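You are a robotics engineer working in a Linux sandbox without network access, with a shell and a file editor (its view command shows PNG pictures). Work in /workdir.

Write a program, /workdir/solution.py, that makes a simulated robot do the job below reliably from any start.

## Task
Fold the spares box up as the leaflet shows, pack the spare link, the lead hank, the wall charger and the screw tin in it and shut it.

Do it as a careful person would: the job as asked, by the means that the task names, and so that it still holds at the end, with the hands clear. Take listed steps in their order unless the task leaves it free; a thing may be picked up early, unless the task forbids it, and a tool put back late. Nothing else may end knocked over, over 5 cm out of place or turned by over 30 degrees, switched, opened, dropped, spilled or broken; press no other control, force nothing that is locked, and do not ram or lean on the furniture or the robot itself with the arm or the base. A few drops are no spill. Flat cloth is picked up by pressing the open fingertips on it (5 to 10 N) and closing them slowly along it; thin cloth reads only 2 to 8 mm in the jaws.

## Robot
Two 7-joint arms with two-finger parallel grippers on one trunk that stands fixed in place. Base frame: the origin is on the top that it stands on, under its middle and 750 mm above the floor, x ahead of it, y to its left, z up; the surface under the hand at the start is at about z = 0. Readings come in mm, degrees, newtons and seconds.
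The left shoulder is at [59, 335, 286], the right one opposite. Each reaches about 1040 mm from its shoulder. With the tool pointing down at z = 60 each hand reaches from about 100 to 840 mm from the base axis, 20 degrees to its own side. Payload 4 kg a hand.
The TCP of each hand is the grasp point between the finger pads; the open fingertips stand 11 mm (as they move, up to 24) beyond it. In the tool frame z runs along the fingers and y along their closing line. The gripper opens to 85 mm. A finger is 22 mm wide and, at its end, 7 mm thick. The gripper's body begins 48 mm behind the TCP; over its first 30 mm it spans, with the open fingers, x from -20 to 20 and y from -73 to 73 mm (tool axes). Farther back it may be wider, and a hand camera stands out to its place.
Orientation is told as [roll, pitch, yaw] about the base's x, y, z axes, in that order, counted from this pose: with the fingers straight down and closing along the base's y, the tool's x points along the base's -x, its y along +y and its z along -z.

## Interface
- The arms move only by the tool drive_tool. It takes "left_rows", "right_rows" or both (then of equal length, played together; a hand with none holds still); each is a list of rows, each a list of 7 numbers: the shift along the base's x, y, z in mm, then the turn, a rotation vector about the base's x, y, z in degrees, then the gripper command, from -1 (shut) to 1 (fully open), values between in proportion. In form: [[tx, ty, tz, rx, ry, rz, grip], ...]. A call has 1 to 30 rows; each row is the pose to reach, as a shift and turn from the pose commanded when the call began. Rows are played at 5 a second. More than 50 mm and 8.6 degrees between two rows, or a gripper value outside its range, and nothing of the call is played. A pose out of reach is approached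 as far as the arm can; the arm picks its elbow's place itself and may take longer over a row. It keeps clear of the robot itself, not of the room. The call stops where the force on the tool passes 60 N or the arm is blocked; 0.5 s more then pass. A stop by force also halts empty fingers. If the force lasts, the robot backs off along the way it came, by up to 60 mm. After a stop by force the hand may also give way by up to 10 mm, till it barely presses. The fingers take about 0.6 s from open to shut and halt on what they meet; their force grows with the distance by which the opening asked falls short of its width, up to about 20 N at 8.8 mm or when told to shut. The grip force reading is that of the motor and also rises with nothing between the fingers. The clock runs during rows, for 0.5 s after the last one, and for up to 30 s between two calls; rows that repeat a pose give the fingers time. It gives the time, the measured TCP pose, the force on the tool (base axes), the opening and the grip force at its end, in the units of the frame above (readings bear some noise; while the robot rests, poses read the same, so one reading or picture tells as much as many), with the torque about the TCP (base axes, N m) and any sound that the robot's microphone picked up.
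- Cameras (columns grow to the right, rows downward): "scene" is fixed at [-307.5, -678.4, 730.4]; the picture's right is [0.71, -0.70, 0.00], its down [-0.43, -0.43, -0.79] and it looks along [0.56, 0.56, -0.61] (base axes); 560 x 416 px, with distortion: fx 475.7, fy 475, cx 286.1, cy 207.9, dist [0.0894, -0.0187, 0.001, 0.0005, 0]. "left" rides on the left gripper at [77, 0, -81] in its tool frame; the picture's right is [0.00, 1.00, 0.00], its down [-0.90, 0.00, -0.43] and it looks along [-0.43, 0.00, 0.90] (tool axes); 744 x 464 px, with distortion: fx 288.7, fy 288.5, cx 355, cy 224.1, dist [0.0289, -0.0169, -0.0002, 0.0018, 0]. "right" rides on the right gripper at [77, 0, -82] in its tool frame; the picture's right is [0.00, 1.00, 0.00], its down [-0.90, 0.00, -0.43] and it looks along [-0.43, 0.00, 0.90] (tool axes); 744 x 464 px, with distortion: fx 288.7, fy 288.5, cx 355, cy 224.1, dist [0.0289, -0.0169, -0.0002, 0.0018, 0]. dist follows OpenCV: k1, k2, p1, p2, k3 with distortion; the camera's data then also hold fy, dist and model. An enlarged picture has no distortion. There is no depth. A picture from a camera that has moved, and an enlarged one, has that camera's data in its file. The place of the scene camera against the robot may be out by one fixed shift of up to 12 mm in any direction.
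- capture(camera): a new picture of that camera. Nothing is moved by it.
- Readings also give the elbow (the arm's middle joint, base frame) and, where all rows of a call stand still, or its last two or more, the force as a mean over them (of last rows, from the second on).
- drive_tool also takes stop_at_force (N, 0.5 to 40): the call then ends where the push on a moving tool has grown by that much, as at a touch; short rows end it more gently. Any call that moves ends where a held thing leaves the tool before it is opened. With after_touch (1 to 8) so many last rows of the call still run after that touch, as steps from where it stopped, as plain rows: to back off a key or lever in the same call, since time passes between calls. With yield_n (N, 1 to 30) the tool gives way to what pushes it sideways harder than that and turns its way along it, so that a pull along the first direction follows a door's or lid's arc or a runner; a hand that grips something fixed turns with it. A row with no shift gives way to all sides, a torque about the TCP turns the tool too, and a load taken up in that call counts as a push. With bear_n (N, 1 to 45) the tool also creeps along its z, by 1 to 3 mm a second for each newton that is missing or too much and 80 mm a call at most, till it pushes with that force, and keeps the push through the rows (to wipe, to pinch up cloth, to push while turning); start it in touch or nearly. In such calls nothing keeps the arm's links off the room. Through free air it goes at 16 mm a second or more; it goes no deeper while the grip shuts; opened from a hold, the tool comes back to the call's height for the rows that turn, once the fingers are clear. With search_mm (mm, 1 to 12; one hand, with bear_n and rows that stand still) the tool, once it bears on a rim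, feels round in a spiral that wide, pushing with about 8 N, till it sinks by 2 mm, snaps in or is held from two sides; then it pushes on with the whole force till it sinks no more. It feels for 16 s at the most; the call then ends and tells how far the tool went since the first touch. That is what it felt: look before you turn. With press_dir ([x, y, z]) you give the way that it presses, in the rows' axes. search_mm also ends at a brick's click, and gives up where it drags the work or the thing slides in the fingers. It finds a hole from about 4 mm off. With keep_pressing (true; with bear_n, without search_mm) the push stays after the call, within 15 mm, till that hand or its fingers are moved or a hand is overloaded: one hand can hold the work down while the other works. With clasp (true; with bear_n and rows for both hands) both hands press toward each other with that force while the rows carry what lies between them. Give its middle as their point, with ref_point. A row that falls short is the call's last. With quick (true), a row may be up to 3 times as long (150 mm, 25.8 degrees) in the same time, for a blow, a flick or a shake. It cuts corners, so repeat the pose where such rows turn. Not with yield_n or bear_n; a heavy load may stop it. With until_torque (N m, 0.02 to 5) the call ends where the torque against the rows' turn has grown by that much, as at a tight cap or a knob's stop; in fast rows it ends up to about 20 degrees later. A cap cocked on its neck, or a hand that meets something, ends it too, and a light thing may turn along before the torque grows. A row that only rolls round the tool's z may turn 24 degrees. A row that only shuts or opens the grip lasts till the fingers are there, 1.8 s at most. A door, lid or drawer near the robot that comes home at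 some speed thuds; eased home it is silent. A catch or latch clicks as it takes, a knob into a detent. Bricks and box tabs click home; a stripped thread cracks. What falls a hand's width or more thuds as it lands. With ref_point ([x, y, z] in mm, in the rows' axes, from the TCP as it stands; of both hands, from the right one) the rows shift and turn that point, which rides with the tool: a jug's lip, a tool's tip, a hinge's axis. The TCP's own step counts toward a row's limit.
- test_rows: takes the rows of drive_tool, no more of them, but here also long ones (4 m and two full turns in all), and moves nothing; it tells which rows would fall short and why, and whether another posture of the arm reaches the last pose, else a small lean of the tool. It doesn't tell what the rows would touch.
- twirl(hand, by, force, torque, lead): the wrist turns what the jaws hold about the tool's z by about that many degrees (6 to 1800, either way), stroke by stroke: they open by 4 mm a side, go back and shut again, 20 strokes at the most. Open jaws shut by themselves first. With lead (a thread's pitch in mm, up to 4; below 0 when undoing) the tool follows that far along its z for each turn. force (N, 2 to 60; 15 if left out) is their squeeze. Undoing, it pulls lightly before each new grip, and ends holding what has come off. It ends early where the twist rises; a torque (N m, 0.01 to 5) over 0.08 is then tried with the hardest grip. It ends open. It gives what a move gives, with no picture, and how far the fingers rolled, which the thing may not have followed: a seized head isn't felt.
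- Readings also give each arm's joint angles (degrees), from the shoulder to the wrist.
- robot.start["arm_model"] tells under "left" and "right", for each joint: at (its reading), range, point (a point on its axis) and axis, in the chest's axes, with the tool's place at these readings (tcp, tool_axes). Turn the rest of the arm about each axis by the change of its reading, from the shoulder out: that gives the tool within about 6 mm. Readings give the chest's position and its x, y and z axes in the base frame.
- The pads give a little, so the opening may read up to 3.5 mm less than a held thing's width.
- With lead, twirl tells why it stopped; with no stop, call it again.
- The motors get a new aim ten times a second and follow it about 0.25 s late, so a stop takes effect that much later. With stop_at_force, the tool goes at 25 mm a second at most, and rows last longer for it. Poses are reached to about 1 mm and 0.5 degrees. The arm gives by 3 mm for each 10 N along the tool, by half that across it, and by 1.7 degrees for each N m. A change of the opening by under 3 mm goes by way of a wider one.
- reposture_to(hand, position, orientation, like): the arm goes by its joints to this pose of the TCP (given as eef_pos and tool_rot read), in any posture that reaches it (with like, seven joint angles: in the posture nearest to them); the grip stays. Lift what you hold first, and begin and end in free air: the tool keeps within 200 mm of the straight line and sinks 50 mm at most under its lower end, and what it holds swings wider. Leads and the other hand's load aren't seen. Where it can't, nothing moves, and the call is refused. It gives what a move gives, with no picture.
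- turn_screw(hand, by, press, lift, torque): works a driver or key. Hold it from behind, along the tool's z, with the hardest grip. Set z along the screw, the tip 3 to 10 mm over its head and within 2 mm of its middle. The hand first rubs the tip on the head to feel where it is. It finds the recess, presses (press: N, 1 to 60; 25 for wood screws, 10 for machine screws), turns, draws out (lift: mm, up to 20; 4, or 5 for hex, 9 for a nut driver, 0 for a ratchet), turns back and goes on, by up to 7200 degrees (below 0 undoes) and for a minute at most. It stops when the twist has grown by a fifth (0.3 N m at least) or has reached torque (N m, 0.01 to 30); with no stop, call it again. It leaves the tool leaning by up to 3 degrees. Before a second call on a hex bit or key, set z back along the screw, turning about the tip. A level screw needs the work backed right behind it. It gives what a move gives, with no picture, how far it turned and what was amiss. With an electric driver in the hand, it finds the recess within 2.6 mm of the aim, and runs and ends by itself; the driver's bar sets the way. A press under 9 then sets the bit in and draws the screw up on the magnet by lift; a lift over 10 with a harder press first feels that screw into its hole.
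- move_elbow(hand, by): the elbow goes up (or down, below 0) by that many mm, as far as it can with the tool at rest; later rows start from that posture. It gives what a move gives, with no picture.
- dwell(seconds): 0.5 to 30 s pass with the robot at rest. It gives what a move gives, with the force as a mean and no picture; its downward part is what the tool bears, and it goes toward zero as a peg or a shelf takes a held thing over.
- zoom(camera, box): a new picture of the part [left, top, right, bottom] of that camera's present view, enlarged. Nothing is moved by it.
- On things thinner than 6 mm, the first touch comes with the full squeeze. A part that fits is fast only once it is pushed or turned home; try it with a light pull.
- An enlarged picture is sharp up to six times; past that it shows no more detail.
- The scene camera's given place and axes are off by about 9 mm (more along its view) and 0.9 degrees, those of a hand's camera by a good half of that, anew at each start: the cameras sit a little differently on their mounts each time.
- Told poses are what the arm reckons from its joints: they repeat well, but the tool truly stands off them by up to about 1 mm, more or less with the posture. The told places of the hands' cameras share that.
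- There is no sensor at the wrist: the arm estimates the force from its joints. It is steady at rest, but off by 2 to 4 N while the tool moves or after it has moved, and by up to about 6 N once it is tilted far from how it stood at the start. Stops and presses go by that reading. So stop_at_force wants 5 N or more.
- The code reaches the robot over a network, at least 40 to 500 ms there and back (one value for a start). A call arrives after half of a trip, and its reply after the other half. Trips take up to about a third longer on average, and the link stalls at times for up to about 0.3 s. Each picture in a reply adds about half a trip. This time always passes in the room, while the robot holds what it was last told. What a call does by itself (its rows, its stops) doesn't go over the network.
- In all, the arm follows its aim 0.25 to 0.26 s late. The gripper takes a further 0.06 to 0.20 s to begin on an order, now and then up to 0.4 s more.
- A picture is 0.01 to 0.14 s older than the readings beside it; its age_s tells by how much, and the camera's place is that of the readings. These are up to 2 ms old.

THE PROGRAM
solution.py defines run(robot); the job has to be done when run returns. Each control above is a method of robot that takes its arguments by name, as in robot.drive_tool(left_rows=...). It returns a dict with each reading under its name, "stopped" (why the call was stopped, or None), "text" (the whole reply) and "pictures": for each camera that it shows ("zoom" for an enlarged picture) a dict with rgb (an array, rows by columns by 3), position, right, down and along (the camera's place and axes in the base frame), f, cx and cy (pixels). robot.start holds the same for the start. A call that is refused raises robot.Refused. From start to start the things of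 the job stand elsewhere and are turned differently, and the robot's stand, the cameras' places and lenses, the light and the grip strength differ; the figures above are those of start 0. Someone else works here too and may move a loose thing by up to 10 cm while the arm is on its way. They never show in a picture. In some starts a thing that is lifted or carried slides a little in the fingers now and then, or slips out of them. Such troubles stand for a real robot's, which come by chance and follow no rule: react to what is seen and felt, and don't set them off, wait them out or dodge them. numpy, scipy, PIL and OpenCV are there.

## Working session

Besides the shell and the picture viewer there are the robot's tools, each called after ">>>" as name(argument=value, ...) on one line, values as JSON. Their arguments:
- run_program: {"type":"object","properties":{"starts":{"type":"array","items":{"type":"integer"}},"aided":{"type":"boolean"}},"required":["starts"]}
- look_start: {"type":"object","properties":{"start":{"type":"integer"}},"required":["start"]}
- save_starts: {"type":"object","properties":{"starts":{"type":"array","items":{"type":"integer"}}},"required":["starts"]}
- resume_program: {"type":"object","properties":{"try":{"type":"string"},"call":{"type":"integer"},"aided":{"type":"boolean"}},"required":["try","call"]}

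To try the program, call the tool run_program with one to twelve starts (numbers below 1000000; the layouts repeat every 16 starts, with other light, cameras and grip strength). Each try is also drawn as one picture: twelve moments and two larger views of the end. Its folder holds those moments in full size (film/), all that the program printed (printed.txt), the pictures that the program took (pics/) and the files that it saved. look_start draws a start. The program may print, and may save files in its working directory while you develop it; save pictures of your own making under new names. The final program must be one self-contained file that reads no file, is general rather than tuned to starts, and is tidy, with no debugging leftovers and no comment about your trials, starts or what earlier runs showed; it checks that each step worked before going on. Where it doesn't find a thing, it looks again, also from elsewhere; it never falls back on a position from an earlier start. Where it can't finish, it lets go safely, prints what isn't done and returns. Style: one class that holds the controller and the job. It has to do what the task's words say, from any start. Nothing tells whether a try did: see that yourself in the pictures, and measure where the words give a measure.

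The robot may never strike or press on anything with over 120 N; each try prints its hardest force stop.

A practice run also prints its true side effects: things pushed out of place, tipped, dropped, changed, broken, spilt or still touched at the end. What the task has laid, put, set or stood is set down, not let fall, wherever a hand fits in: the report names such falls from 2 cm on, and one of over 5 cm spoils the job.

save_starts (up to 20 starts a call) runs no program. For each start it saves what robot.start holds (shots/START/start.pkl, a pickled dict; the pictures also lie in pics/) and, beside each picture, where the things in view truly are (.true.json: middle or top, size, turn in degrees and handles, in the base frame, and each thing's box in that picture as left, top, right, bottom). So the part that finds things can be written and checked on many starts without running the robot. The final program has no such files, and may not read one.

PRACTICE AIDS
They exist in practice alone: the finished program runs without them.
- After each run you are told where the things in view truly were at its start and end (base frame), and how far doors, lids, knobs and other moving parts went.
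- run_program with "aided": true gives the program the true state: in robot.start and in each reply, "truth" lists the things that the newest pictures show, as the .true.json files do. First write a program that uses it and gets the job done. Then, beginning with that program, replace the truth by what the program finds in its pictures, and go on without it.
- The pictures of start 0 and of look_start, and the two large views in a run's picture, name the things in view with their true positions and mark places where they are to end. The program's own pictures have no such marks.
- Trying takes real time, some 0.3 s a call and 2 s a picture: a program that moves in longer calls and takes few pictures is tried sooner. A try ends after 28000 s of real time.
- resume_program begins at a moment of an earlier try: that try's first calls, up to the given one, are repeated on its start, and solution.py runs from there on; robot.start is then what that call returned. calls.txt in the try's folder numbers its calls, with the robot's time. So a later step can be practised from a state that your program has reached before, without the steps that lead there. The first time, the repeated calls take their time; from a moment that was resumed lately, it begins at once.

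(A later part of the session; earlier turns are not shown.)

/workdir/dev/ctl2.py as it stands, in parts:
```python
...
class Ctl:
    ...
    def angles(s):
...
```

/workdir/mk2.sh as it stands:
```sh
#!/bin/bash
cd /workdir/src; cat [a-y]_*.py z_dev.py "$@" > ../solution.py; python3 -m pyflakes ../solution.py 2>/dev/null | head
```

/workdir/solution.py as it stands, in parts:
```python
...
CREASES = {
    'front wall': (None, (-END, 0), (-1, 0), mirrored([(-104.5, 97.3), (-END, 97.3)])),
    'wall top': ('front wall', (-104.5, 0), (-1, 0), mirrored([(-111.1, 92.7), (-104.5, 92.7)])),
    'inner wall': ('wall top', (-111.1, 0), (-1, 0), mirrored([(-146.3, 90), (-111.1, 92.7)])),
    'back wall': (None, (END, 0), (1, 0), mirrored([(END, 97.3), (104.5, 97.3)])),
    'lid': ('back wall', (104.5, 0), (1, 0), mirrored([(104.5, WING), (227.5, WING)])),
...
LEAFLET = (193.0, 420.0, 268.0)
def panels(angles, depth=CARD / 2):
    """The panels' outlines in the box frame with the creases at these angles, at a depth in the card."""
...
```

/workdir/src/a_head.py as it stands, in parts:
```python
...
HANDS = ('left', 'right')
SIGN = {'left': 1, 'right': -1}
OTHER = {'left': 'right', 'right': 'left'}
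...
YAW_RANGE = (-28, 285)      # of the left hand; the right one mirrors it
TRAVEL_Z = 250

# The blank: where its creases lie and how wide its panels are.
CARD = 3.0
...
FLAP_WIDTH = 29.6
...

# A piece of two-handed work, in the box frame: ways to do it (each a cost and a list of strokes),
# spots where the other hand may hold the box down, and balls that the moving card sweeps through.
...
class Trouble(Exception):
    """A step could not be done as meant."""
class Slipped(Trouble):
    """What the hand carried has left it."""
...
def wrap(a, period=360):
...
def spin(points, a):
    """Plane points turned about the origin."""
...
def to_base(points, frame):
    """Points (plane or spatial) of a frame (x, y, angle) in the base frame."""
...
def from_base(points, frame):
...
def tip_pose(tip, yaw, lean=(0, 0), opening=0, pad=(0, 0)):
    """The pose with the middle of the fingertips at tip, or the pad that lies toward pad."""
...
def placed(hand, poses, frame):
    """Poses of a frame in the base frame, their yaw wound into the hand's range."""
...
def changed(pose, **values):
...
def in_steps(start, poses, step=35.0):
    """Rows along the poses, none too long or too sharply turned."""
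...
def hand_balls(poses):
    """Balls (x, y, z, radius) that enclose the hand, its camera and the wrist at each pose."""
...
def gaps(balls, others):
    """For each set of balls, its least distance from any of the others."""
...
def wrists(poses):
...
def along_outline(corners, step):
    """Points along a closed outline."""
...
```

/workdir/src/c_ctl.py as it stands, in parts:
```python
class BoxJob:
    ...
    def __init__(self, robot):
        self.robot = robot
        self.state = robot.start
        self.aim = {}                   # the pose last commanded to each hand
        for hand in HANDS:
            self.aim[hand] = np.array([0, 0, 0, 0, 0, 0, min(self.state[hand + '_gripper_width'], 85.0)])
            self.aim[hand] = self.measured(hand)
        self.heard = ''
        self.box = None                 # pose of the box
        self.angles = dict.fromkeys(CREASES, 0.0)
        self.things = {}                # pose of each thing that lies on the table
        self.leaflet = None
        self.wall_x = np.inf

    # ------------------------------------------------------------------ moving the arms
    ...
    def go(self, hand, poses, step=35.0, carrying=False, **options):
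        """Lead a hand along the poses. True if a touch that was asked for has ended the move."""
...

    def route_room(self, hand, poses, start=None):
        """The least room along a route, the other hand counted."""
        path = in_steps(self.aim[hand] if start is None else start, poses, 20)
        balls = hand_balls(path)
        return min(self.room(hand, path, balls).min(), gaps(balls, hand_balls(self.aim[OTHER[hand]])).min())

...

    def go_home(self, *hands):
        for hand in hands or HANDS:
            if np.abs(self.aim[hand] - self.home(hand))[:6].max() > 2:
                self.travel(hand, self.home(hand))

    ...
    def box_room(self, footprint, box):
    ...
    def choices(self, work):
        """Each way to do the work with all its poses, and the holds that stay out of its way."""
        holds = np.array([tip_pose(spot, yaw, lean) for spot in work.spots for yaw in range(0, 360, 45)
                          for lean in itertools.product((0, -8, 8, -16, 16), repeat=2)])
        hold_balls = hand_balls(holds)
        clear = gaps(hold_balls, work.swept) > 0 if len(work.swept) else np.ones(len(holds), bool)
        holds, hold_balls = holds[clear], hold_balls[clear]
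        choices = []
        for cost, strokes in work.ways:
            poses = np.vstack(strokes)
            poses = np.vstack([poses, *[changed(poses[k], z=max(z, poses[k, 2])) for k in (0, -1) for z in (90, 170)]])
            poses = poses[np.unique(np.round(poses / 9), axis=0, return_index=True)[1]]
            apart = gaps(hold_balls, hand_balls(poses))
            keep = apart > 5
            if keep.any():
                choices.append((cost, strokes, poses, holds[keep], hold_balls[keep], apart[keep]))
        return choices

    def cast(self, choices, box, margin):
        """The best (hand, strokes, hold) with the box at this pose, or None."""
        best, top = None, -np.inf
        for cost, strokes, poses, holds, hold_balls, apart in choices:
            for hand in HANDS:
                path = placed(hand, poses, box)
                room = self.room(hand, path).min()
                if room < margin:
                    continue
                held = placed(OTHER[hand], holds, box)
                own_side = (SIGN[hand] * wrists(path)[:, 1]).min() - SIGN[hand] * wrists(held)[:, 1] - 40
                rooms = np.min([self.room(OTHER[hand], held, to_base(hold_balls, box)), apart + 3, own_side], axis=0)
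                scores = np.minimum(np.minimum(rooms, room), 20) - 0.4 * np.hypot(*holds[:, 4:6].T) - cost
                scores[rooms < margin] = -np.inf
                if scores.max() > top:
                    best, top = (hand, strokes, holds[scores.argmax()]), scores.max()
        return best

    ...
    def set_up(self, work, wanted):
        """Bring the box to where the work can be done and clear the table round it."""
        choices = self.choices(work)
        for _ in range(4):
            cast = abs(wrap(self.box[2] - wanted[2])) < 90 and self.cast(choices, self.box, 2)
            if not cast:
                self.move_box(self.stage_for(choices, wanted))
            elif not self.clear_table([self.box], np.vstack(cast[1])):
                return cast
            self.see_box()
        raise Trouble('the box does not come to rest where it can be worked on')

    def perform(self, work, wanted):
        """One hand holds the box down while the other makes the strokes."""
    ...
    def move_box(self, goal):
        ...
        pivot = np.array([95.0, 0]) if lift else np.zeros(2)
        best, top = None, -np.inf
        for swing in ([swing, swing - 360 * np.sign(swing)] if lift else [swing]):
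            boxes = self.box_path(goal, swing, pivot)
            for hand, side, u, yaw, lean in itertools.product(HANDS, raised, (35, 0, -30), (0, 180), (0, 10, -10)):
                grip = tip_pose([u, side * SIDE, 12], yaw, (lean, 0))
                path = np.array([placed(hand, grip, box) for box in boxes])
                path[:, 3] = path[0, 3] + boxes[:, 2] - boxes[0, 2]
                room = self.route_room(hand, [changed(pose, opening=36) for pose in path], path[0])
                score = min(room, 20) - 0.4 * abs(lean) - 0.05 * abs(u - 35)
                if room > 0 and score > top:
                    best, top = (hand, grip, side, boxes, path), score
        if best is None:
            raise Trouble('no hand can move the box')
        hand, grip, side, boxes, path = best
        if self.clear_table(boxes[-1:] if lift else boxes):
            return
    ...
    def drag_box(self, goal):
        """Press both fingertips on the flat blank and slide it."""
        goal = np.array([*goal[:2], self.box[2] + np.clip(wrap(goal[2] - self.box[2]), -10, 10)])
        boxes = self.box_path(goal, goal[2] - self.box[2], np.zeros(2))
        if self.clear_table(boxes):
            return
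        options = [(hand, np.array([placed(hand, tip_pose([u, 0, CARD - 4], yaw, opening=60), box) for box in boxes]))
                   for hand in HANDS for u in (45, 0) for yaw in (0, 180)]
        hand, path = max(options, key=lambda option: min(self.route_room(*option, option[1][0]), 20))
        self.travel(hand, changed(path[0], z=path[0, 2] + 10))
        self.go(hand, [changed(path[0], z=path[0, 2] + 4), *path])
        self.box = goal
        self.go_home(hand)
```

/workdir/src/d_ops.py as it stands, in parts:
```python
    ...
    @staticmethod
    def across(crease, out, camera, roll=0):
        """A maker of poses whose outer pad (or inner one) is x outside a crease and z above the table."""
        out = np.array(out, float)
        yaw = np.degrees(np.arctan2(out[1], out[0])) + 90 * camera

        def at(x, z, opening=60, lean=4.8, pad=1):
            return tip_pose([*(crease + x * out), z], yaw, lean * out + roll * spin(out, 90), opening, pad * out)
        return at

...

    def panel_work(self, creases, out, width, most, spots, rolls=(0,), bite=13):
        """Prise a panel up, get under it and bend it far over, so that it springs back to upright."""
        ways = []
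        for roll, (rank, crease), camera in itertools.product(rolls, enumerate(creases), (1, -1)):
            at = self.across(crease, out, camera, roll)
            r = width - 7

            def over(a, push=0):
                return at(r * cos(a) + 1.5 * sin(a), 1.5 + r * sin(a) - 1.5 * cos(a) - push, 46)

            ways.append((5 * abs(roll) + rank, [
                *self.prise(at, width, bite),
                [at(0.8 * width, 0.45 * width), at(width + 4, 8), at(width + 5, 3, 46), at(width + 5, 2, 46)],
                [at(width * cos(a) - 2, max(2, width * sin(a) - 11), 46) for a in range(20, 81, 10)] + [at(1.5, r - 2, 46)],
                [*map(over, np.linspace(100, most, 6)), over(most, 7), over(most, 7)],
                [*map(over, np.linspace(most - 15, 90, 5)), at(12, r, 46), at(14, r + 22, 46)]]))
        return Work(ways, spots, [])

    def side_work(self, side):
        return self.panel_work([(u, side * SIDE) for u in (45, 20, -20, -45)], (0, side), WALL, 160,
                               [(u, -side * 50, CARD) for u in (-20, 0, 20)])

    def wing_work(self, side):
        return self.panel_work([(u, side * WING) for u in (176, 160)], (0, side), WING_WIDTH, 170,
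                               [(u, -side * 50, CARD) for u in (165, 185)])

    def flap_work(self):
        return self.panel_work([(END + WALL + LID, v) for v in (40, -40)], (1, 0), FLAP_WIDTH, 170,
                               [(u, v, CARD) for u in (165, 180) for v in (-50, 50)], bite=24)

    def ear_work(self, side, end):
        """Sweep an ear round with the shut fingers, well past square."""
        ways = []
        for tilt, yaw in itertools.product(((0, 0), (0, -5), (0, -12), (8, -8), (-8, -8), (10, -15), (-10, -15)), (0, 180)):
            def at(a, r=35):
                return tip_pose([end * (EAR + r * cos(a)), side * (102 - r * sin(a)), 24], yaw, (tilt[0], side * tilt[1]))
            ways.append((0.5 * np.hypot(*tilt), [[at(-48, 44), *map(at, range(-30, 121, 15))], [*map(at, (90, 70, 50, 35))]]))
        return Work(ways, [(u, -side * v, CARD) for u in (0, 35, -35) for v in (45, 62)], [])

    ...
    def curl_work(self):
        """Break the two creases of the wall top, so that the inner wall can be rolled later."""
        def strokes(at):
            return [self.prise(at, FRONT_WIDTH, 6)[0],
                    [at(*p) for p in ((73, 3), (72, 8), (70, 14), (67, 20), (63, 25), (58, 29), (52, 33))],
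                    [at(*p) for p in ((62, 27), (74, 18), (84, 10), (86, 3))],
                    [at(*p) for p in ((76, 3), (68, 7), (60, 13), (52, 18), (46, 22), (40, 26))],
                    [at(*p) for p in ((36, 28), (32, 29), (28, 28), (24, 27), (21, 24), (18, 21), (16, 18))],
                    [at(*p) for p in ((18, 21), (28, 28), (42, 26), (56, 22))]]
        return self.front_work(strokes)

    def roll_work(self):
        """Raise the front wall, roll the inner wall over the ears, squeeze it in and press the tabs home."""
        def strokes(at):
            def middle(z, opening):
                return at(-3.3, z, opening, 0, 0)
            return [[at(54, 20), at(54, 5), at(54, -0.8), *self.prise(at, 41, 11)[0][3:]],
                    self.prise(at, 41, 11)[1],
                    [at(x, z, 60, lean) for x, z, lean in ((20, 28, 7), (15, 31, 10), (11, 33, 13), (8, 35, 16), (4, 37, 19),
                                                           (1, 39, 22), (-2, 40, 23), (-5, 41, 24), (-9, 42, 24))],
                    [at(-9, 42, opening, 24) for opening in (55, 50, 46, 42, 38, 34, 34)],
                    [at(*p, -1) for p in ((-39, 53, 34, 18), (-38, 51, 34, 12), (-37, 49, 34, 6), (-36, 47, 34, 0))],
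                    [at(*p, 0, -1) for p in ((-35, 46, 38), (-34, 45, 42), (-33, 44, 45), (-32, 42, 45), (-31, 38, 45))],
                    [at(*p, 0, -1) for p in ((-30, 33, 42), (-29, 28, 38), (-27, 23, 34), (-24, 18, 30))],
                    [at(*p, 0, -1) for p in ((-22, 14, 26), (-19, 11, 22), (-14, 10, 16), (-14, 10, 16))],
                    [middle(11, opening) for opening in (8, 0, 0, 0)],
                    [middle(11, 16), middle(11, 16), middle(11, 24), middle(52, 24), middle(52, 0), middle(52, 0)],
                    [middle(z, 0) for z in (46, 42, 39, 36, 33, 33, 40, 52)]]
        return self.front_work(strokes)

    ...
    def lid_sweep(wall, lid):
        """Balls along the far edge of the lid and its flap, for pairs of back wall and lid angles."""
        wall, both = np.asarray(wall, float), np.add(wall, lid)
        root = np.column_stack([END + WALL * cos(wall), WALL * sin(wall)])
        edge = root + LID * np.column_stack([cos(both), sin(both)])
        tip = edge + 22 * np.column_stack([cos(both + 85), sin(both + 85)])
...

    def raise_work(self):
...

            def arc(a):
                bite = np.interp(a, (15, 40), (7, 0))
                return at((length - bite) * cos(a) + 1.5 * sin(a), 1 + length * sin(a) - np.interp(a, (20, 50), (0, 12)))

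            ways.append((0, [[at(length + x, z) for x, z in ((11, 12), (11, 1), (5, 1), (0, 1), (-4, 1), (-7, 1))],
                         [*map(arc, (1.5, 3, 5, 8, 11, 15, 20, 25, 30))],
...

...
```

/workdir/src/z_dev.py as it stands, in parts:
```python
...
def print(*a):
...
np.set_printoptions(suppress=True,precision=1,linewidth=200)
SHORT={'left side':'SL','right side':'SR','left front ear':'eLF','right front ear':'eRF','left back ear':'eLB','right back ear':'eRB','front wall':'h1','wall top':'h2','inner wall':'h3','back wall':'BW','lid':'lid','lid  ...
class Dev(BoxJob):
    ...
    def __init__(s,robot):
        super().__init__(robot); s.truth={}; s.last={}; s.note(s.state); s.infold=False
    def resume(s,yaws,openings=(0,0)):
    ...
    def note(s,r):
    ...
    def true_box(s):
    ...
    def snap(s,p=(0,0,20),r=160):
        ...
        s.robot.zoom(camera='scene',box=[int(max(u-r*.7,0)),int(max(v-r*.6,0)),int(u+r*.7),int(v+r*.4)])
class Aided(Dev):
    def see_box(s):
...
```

View /tmp/m.png

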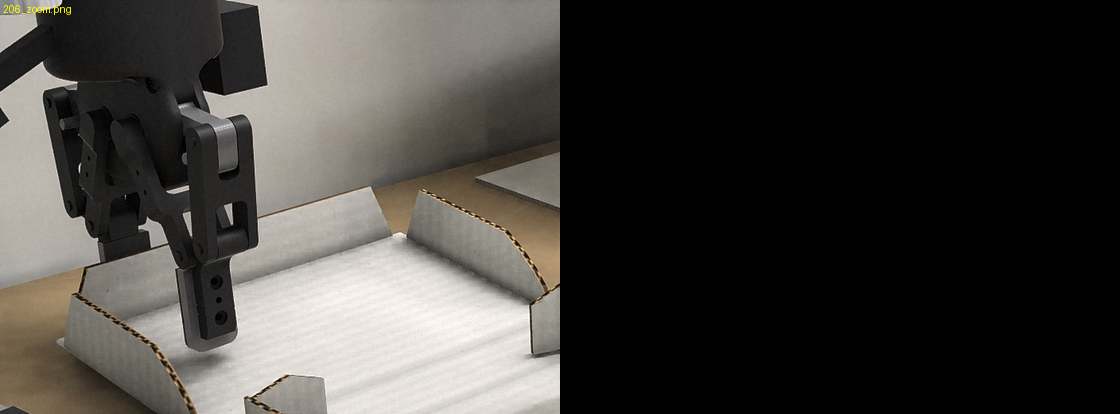

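```bash
cd /workdir/src; python3 - <<'EOF'
s=open('a_head.py').read()
s=s.replace("TRAVEL_Z = 250\n","HOME = (330, 290, 330)      # where the left hand waits; the right one mirrors it\n")
s=s.replace("""# A piece of two-handed work""","""# The things to pack, in their order: size, and pose in the box.
THINGS = {
    'spare link': ((109, 19, 16), (35, -25, 90)),
    'lead hank': ((92, 33, 22), (1.5, 53, 0)),
    'wall charger': ((44, 34, 22), (-13, -52, 90)),
    'screw tin': ((35, 35, 18), (-13, 2, 90)),
}
CARRY_Z = 48                # the underside of a carried thing just clears the walls

# A piece of two-handed work""")
s+='''

def thing_balls(name, pose, bottom=0):
    length, width, height = THINGS[name][0]
    along = np.linspace(-1, 1, 2 + length // 25) * (length - width) / 2
    return np.array([(*to_base([u, 0], pose), bottom + height / 2, width / 2 + 2) for u in along])
'''
open('a_head.py','w').write(s)

s=open('c_ctl.py').read()
a=s.index("    def route_room("); b=s.index("    def go_home(")
s=s[:a]+'''    def arm_balls(self, hand):
        """Balls that enclose a whole arm as it stands."""
        joints = [np.array([60, 330 * SIGN[hand], 286]), np.array(self.state[hand + '_elbow']), wrists(self.aim[hand])]
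        links = np.vstack([np.linspace(a, b, 9) for a, b in zip(joints, joints[1:])])
        return np.vstack([hand_balls(self.aim[hand])[0], np.column_stack([links, np.full(len(links), 50)])])

    def box_balls(self, above):
        """Balls along the edges of the card, as far as it stands above a height."""
        points = to_base(np.vstack([along_outline(panel, 20) for panel in panels(self.angles)]), self.box)
        points = np.vstack([points[points[:, 2] > above], [0, 0, -1000]])
        return np.column_stack([points, np.full(len(points), 8)])

    def route_room(self, hand, poses, others=()):
        """The least room along a route, the other arm and some more balls counted."""
        path = in_steps(poses[0], poses, 25)
        balls = hand_balls(path)
        return min(self.room(hand, path, balls).min(), gaps(balls, np.vstack([self.arm_balls(OTHER[hand]), *others])).min())

    @staticmethod
    def home(hand):
        return np.array([HOME[0], HOME[1] * SIGN[hand], HOME[2], 0, 0, 0, 0.0])

    def travel(self, hand, goal):
        """Go up, across and down to a pose, by the first route that has room."""
        start = self.aim[hand]
        card = [] if self.box is None else [self.box_balls(5)]
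        enough = min(self.route_room(hand, [start]), self.route_room(hand, [goal]), 11) - 1
        stops = [None, *itertools.product((250, 160, 340), SIGN[hand] * np.array([110, 200, 20, -80]))]
        best, top = None, -np.inf
        for stop, rise, sink in itertools.product(stops, (140, 230, 330), (140, 230, 330)):
            up, over = changed(start, z=max(rise, start[2])), changed(goal, z=max(sink, goal[2]))
            via = [changed(pose, x=stop[0], y=stop[1]) for pose in (up, over)] if stop else []
            room = min(self.route_room(hand, [start, up]), self.route_room(hand, [up, *via, over], card),
                       self.route_room(hand, [over, goal]))
            if room > top:
                best, top = [up, *via, over, goal], room
            if top >= enough:
                break
        if top < min(enough, 0) - 5:
            raise Trouble(f'the {hand} hand has no free way')
        self.go(hand, best, 45)

'''+s[b:]
s=s.replace("room = self.route_room(hand, [changed(pose, opening=36) for pose in path], path[0])","room = self.route_room(hand, [changed(pose, opening=36) for pose in path])")
s=s.replace("min(self.route_room(*option, option[1][0]), 20)","min(self.route_room(*option), 20)")
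s=s.replace("""            apart = gaps(hold_balls, hand_balls(poses))
            keep = apart > 5
            if keep.any():
                choices.append((cost, strokes, poses, holds[keep], hold_balls[keep], apart[keep]))""","""            apart = gaps(hold_balls, hand_balls(poses))
            push = strokes[0][-1][:2] - strokes[0][0][:2]
            lever = np.abs((holds[:, :2] - poses[0, :2]) @ spin(push, 90)) / np.linalg.norm(push)
            costs = cost + 0.4 * np.hypot(holds[:, 4], holds[:, 5]) + 0.06 * lever
            keep = apart > 5
            if keep.any():
                choices.append((costs[keep], strokes, poses, holds[keep], hold_balls[keep], apart[keep]))""")
s=s.replace("for cost, strokes, poses, holds, hold_balls, apart in choices:","for costs, strokes, poses, holds, hold_balls, apart in choices:")
s=s.replace("- 0.4 * np.hypot(*holds[:, 4:6].T) - cost","- costs")
s=s.replace("lever = np.abs((holds[:, :2] - poses[0, :2])","lever = np.abs((holds[:, :2] - strokes[0][0][:2])")
s=s.replace("""            elif not self.clear_table([self.box], np.vstack(cast[1])):
                return cast""","""            elif not self.clear_table([self.box], hand_balls(placed(cast[0], np.vstack(cast[1]), self.box))):
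                return cast""")
open('c_ctl.py','w').write(s)

s=open('d_ops.py').read()
s=s.replace("""            ways.append((0.5 * np.hypot(*tilt), [[at(-48, 44), *map(at, range(-30, 121, 15))], [*map(at, (90, 70, 50, 35))]]))""",
"""            ways.append((0.5 * np.hypot(*tilt), [[at(-48, 44), *map(at, range(-30, most + 1, 15))],
                                                 [*map(at, range(most, 34, -20))]]))""")
s=s.replace('''        """Sweep an ear round with the shut fingers, well past square."""
        ways = []''','''        """Sweep an ear round with the shut fingers; a back one right up to the side, to stay square."""
        most = 165 if end > 0 else 120
        ways = []''')
s=s.replace("bite = np.interp(a, (15, 40), (7, 0))","bite = np.interp(a, (18, 45), (10, 0))").replace("(0, 1), (-4, 1), (-7, 1))]","(0, 1), (-5, 1), (-10, 1))]")
s=s.replace("for v in (40, -40)], (1, 0), FLAP_WIDTH, 170,\n                               [(u, v, CARD) for u in (165, 180) for v in (-50, 50)]","for v in (30, -30, 50, -50)], (1, 0), FLAP_WIDTH, 170,\n                               [(160, v, CARD) for v in (-50, -25, 0, 25, 50)]")
open('d_ops.py','w').write(s)
EOF
cat > e_things.py <<'EOF'

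    # ------------------------------------------------------------------ carrying the things

    def plan_carry(self, name, goals):
        """The best (hand, poses, width) to take a thing to one of the goals (x, y, angle, z), or None."""
        length, width, height = THINGS[name][0]
        start = self.things[name]
        others = [thing_balls(other, pose) for other, pose in self.things.items() if other != name]
        near, tall = [*others, self.box_balls(0)], self.box_balls(CARRY_Z - 2)
        if length == width:
            grips = [(0, a, width) for a in range(0, 360, 30)]
        else:
            grips = [(u, a, width) for a in (0, 180) for u in ((0, 14, -14) if length > 80 else (0,))]
        leans = [(0, 0), (10, 0), (-10, 0), (0, 7), (0, -7), (20, 0), (-20, 0), (12, 12), (12, -12), (-12, 12), (-12, -12)]
        options = []
        for hand, (u, a, span), lean in itertools.product(HANDS, grips, leans):
            grip = tip_pose([u, 0, 3 + 0.4 * abs(lean[1]) + 0.1 * abs(lean[0])], a, spin(lean, a), span)
            take = placed(hand, grip, start)
            room = self.route_room(hand, [changed(take, opening=span + 16, z=z) for z in (take[2], 140)], near)
            cost = 0.3 * abs(lean[0]) + 0.7 * abs(lean[1]) + 0.3 * abs(u) + 0.01 * np.linalg.norm(self.home(hand)[:2] - take[:2])
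            if room > -4:
                options.append((min(room, 12) - cost, cost, room, hand, grip, take, span, a))
        best, top = None, -np.inf
        for bound, cost, room, hand, grip, take, span, a in sorted(options, key=lambda option: -option[0]):
            for goal, flip in itertools.product(goals, (0, 180)):
                if bound <= top:
                    return best
                end = np.array([*goal[:2], goal[2] + flip - (a if length == width else 0)])
                put = placed(hand, grip, end) + [0, 0, goal[3] - 1, 0, 0, 0, 0]
                up, over = (changed(pose, z=take[2] + CARRY_Z) for pose in (take, put))
                beside = to_base([from_base(put, self.box)[0], np.sign(from_base(take, self.box)[1]) * 165], self.box)
                ways = [[up, over]] + [[up, changed(pose, x=beside[0], y=beside[1]), over] for pose in (over, up)]
                for way in ways:
                    path = in_steps(up, way, 25)
                    for pose in path:       # the lean turns with the hand, so that the thing stays level
                        pose[4:6] = spin(take[4:6], pose[3] - take[3])
                    load = np.vstack([thing_balls(name, (*pose[:2], start[2] + pose[3] - take[3]), CARRY_Z) for pose in path])
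                    least = min(room, self.route_room(hand, [*path, put], [tall]), gaps(load, tall),
                                self.route_room(hand, [changed(put, opening=span + 10)], others) + 6,
                                (np.hypot(load[:, 0], load[:, 1]) - load[:, 3]).min() - 38)
                    score = min(least, 12) - cost - 0.01 * abs(put[3] - take[3]) - 0.5 * (len(way) - 2)
                    if least > -4 and score > top:
                        best, top = (hand, np.array([take, *path, put]), span), score
        return best

    def carry(self, name, goals):
        """Take a thing from where it lies now and set it down at one of the goals."""
        for _ in range(4):
            plan = self.plan_carry(name, goals)
            if plan is None:
                raise Trouble(f'no hand can carry the {name}')
            hand, path, span = plan
            self.go_home(OTHER[hand])
            self.travel(hand, changed(path[0], z=120, opening=span + 16))
            before = self.things[name]
            self.see_thing(name, hand)
            if np.linalg.norm(self.things[name][:2] - before[:2]) < 2 and abs(wrap(self.things[name][2] - before[2], 180)) < 4:
                break
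        else:
            raise Trouble(f'the {name} does not stay where it was seen')
        take = changed(path[0], opening=span + 16)
        self.go(hand, [changed(take, z=take[2] + 26)])
        if self.go(hand, [take], stop_at_force=15):
            raise Trouble(f'a finger has met something beside the {name}')
        path[:, 6] = 0
        self.go(hand, [path[0]] * 4)
        if abs(self.state[hand + '_gripper_width'] - span + 1) > 5:
            self.go(hand, [take] * 3)
            raise Trouble(f'the hand has missed the {name}')
        self.load = hand
        self.go(hand, path[1:-1], 25, carrying=True)
        if abs(self.state[hand + '_gripper_width'] - span + 1) > 6:
            raise Slipped(f'the {name} has slipped')
        self.go(hand, [changed(path[-1], z=path[-1, 2] + 24)], carrying=True)
        self.set_down(hand, path[-1, 2])
        self.things[name] = np.array([*path[-1, :2], self.things[name][2] + path[-1, 3] - path[0, 3]])
        self.go_home(hand)

    def set_down(self, hand, z):
        """Lower what the hand holds until it stands, then let go of it."""
        self.go(hand, [changed(self.aim[hand], z=z)], carrying=True, stop_at_force=10)
        self.load = None
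        self.go(hand, [changed(self.aim[hand], opening=min(self.state[hand + '_gripper_width'] + 11, 85))] * 3)

    def clear_table(self, boxes, balls=None):
        """Lay aside what is in the way of the box at these poses, or of the fingers. True if there was any."""
        footprint = self.footprint()
        card = np.vstack([to_base(footprint, box) for box in boxes])
        zone = np.column_stack([card, np.full((len(card), 2), (10, 0))])
        for name, pose in self.things.items():
            body = thing_balls(name, pose)
            if name in self.packed or (gaps(body, zone) > 3 and (balls is None or gaps(body, balls) > 0)):
                continue
            taken = np.vstack([zone, self.box_balls(0), *[thing_balls(*item) for item in self.things.items() if item[0] != name]])
            spots = []
            for x, y in itertools.product(range(150, int(min(self.edge_x, self.wall_x)) - 70, 25), range(-300, 301, 15)):
                body = thing_balls(name, (x, y, 0))
                if gaps(body, taken) > 35 and abs(y - boxes[-1][1]) > 200 and self.box_room(body[:, :2], np.zeros(3)) > 60:
                    spots.append((x, y, 0, 0))
            spots.sort(key=lambda spot: np.linalg.norm(pose[:2] - spot[:2]))
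            self.carry(name, spots[:12])
            return True
        return False
EOF
cat > g_job.py <<'EOF'

    # ------------------------------------------------------------------ the job

    def back_off(self):
        """After trouble: put down what is held, free the fingers and take both hands away."""
        if self.load and self.state[self.load + '_gripper_width'] > 1:
            try:
                self.set_down(self.load, 10)
            except Slipped:
                pass
        self.load = None
        for hand in sorted(HANDS, key=lambda hand: -self.aim[hand][6]):
            if self.aim[hand][2] < 100:
                self.go(hand, [changed(self.aim[hand], z=self.aim[hand][2] + 8)])
        for hand in sorted(HANDS, key=lambda hand: -self.aim[hand][6]):
            self.go_home(hand)

    def until(self, what, done, act, tries=4):
        """Look, and act until the look shows that the step is done."""
        for attempt in range(tries + 1):
            if done():
                return
            if attempt == tries:
                raise Trouble(f'could not {what}')
            try:
                act(attempt)
            except Trouble as trouble:
                print(f'While trying to {what}: {trouble}.')
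                self.back_off()

    def stage(self, x, facing=0):
        """The box pose to start from when a place for some work is sought."""
        y = 28.0
        if self.leaflet is not None and self.leaflet[0] > 0:
            near = np.abs(self.leaflet[1]) - LEAFLET[1] / 2
            y = -np.sign(self.leaflet[1]) * max(y, 180 - near)
        return np.array([min(x, self.wall_x - 268), y, facing], float)

    def fold(self, name, least, work, wanted):
        def act(attempt):
            try:
                self.perform(work(attempt), wanted)
            finally:
                self.unsure.add(name)

        def done():
            self.see_box()
            return self.angles[name] >= least

        self.until(f'fold the {name}', done, act)

    def fold_tray(self):
        facing = 0 if abs(wrap(self.box[2])) < 90 else 180
        wanted = self.stage(222, facing)
        sides = {'left': 1, 'right': -1}
        order = sorted(sides, key=lambda name: not self.cast(self.choices(self.side_work(sides[name])), self.box, 2))
        for name in order:
            self.fold(f'{name} side', 62, lambda attempt: self.side_work(sides[name], attempt), wanted)
        for name in order[::-1]:
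            self.fold(f'{name} back ear', 80, lambda _: self.ear_work(sides[name], 1), wanted)
            self.fold(f'{name} front ear', 60, lambda _: self.ear_work(sides[name], -1), wanted)
        self.fold('wall top', 40, self.curl_work, wanted)
        self.fold('front wall', 85, self.roll_work, wanted)

    def fold_lid(self):
        wanted = self.stage(160)
        for name, side in (('left', 1), ('right', -1)):
            self.fold(f'{name} lid wing', 78, lambda attempt: self.wing_work(side, attempt), wanted)
        self.fold('lid flap', 72, self.flap_work, wanted)
        self.fold('back wall', 25, self.raise_work, wanted)

    def pack(self):
        for name, (_, place) in THINGS.items():
            def done():
                self.see_box()
                self.see_things()
                return self.is_packed(name)

            def act(_):
                self.carry(name, [(*to_base(place[:2], self.box), self.box[2] + place[2], CARD)])

            self.until(f'pack the {name}', done, act, 6)
            self.packed.append(name)

    def is_packed(self, name):
        u, v = from_base(self.things[name], self.box)
        place = THINGS[name][1]
        return np.hypot(u - place[0], v - place[1]) < 12

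    def shut(self):
        self.fold('lid', 85, self.shut_work, self.stage(240))

    def do(self):
        self.survey()
        self.fold_tray()
        self.fold_lid()
        self.pack()
        self.shut()
EOF
python3 - <<'EOF'
s=open('c_ctl.py').read()
s=s.replace("        self.wall_x = np.inf\n","        self.wall_x = self.edge_x = np.inf\n        self.unsure = set()             # creases that were worked on since they were last seen\n        self.packed = []\n        self.load = None                # the hand that carries something\n")
open('c_ctl.py','w').write(s)
s=open('d_ops.py').read()
s=s.replace("most, spots, rolls=(0,), bite=13):","most, bite, spots):").replace("for roll, (rank, crease), camera in itertools.product(rolls, enumerate(creases), (1, -1)):","for (rank, crease), camera in itertools.product(enumerate(creases), (1, -1)):")
s=s.replace("at = self.across(crease, out, camera, roll)","at = self.across(crease, out, camera)").replace("ways.append((5 * abs(roll) + rank, [","ways.append((rank, [")
s=s.replace("def across(crease, out, camera, roll=0):","def across(crease, out, camera):").replace("lean * out + roll * spin(out, 90)","lean * out")
s=s.replace("def side_work(self, side):","def side_work(self, side, attempt=0):").replace("WALL, 160,\n","WALL, 160, 14 + 3 * attempt,\n")
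s=s.replace("def wing_work(self, side):","def wing_work(self, side, attempt):").replace("WING_WIDTH, 170,\n","WING_WIDTH, 170, 15 + 3 * attempt,\n")
s=s.replace("def flap_work(self):","def flap_work(self, attempt):").replace("FLAP_WIDTH, 170,\n","FLAP_WIDTH, 175, 24 + 2 * attempt,\n").replace(", bite=24)",")")
for n in ('curl','roll','raise','shut'): s=s.replace("def %s_work(self):"%n,"def %s_work(self, attempt):"%n)
open('d_ops.py','w').write(s)
s=open('z_dev.py').read()
a=s.index("class Aided(Dev):")
s=s[:a]+'''    def until(s,what,*a):
        print('==',what,'call',s.calls); return super().until(what,*a)
    def plan_carry(s,name,goals):
        t=time.process_time(); p=super().plan_carry(name,goals)
        print('  carry',name,s.things[name],p and (p[0],p[1][0],p[1][-1]),'cpu %.1f'%(time.process_time()-t)); return p
class Counter:
    def __init__(s,robot,owner): s.r=robot; s.o=owner; s.start=robot.start; s.Refused=robot.Refused
    def __getattr__(s,n):
        f=getattr(s.r,n)
        def g(*a,**k): s.o.calls+=1; return f(*a,**k)
        return g
class Aided(Dev):
    def look_down(s):
        if s.box is None: return
        h='left'; s.travel(h,np.array([s.box[0]+(50 if abs(s.box[2])<90 else 20),s.box[1],330,0,0,0,0.])); s.note(s.robot.capture(camera=h)); s.take(); s.go_home(h)
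    def take(s):
        b=s.true_box()
        if b is not None: s.box=b
        for k in CREASES:
            if k in s.truth: s.angles[k]=s.truth[k]['now']
        for k in THINGS:
            if k in s.now or (k in s.truth and k not in s.things): s.things[k]=np.array([*s.truth[k]['centre'][:2],s.truth[k]['yaw']])
        t=s.truth.get('box leaflet')
        if t: s.leaflet=np.array([*t['centre'][:2],t['yaw']+90])
    def survey(s):
        s.take(); s.go_home('right'); s.look_down()
        if abs(s.box[2])<90: s.wall_x=490
        else: s.edge_x=337
        print('survey',s.box,s.leaflet,s.things)
    def see_box(s):
        s.note(s.robot.capture(camera='scene')); s.take()
        if s.unsure-s.now or len(s.now&set(CREASES))<5: s.look_down()
        if s.unsure: print('  seen',{SHORT[k]:v for k,v in s.angles.items() if abs(v)>2})
        s.unsure=set()
    def see_things(s):
        if set(THINGS)-s.now: s.look_down()
    def see_thing(s,name,hand):
        s.note(s.robot.capture(camera=hand)); s.take()
'''
s=s.replace("super().__init__(robot); s.truth={}","s.calls=0; super().__init__(Counter(robot,s)); s.truth={}")
open('z_dev.py','w').write(s)
EOF
cat > t4.py <<'EOF'
def run(robot):
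    c=Aided(robot); c.do(); c.snap((0,0,30),160)
EOF
cd ..; ./mk2.sh t4.py; python3 -c "import ast;ast.parse(open('solution.py').read())"
```

```text
(no output)
```

>>> run_program(starts=[9], aided=true)

```text
start 9: the program crashed; ended at 519 s after 192 calls; force stops 0; side effects: none; picture: runs/044_start9/film.png
truly, at the start (base frame, mm): spares box middle [200.0, -16.0, 2.0], turned -96.0 degrees; spare link middle [132.0, 222.0, 8.0], turned 3.0 degrees; spares box inside top [201.0, -16.0, 3.0], turned -96.0 degrees; lead hank middle [270.0, 171.0, 11.0], turned -3.0 degrees; wall charger middle [55.0, -198.0, 11.0], turned -120.0 degrees; screw tin middle [130.0, -263.0, 9.0], turned -68.0 degrees; box leaflet middle [368.0, -372.0, 133.0], turned -87.0 degrees; spares box right lid wing middle [357.0, -139.0, 2.0], turned to 0.0 degrees (shut 90.0, open 0.0); spares box left lid wing middle [379.0, 72.0, 2.0], turned to 0.0 degrees (shut 90.0, open 0.0); spares box left back ear middle [296.0, 90.0, 2.0], turned to 0.0 degrees (shut 90.0, open 0.0); spares box right back ear middle [272.0, -140.0, 2.0], turned to 0.0 degrees (shut 90.0, open 0.0); spares box lid flap middle [441.0, -41.0, 2.0], turned to 0.0 degrees (shut 90.0, open 0.0); spares box lid middle [365.0, -33.0, 2.0], turned to -0.0 degrees (shut 90.0, open 0.0); spares box back wall middle [285.0, -25.0, 2.0], turned to -0.0 degrees (shut 90.0, open 0.0); spares box left side middle [212.0, 99.0, 2.0], turned to 0.0 degrees (shut 90.0, open 0.0); spares box right side middle [188.0, -131.0, 2.0], turned to 0.0 degrees (shut 90.0, open 0.0)
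truly, at the end (base frame, mm): spares box middle [237.0, 30.0, 2.0], turned -94.0 degrees; spare link middle [132.0, 222.0, 8.0], turned 3.0 degrees; spares box inside top [239.0, 30.0, 3.0], turned -94.0 degrees; lead hank middle [269.0, 171.0, 11.0], turned -3.0 degrees; wall charger middle [55.0, -198.0, 11.0], turned -120.0 degrees; screw tin middle [130.0, -263.0, 9.0], turned -68.0 degrees; box leaflet middle [368.0, -373.0, 133.0], turned -87.0 degrees; spares box left back ear middle [305.0, 107.0, 26.0], turned to 89.9 degrees (shut 90.0, open 0.0); spares box left side middle [243.0, 132.0, 20.0], turned to 74.1 degrees (shut 90.0, open 0.0); spares box left lid wing middle [412.0, 125.0, 2.0], turned to 0.0 degrees (shut 90.0, open 0.0); spares box left front ear middle [172.0, 115.0, 26.0], turned to 71.9 degrees (shut 90.0, open 0.0); spares box right back ear middle [295.0, -53.0, 25.0], turned to 90.3 degrees (shut 90.0, open 0.0); spares box right lid wing middle [398.0, -86.0, 2.0], turned to 0.0 degrees (shut 90.0, open 0.0); spares box right side middle [230.0, -71.0, 20.0], turned to 76.6 degrees (shut 90.0, open 0.0); spares box back wall middle [322.0, 25.0, 2.0], turned to 0.3 degrees (shut 90.0, open 0.0); spares box inner wall middle [148.0, 36.0, 41.0], turned to 2.1 degrees (shut 90.0, open 0.0)
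truly, parts that move: spares box right lid wing turns from 90 (shut) to 0 (open) degrees: 0 at the start, 0 to 0 on the way, 0 at the end; spares box left lid wing turns from 90 (shut) to 0 (open) degrees: 0 at the start, 0 to 0 on the way, 0 at the end; spares box left back ear turns from 90 (shut) to 0 (open) degrees: 0 at the start, -28.3 to 172 on the way, 89.9 at the end; spares box right back ear turns from 90 (shut) to 0 (open) degrees: 0 at the start, -47.9 to 172 on the way, 90.3 at the end; spares box lid flap turns from 90 (shut) to 0 (open) degrees: 0 at the start, 0 to 0 on the way, -0 at the end; spares box lid turns from 90 (shut) to 0 (open) degrees: -0 at the start, -0.4 to -0 on the way, -0.3 at the end; spares box back wall turns from 90 (shut) to 0 (open) degrees: -0 at the start, -0 to 0.4 on the way, 0.3 at the end; spares box left side turns from 90 (shut) to 0 (open) degrees: 0 at the start, 0 to 147.7 on the way, 74.1 at the end
Traceback (most recent call last):
  File "solution.py", line 944, in run
    c=Aided(robot); c.do(); c.snap((0,0,30),160)
                    ~~~~^^
  File "solution.py", line 854, in do
    self.fold_tray()
    ~~~~~~~~~~~~~~^^
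  File "solution.py", line 822, in fold_tray
    self.fold('front wall', 85, self.roll_work, wanted)
    ~~~~~~~~~^^^^^^^^^^^^^^^^^^^^^^^^^^^^^^^^^^^^^^^^^^
  File "solution.py", line 809, in fold
    self.until(f'fold the {name}', done, act)
    ~~~~~~~~~~^^^^^^^^^^^^^^^^^^^^^^^^^^^^^^^
  File "solution.py", line 906, in until
    print('==',what,'call',s.calls); return super().until(what,*a)
                                            ~~~~~~~~~~~~~^^^^^^^^^
  File "solution.py", line 783, in until
    raise Trouble(f'could not {what}')
<run_path>.Trouble: could not fold the front wall
```

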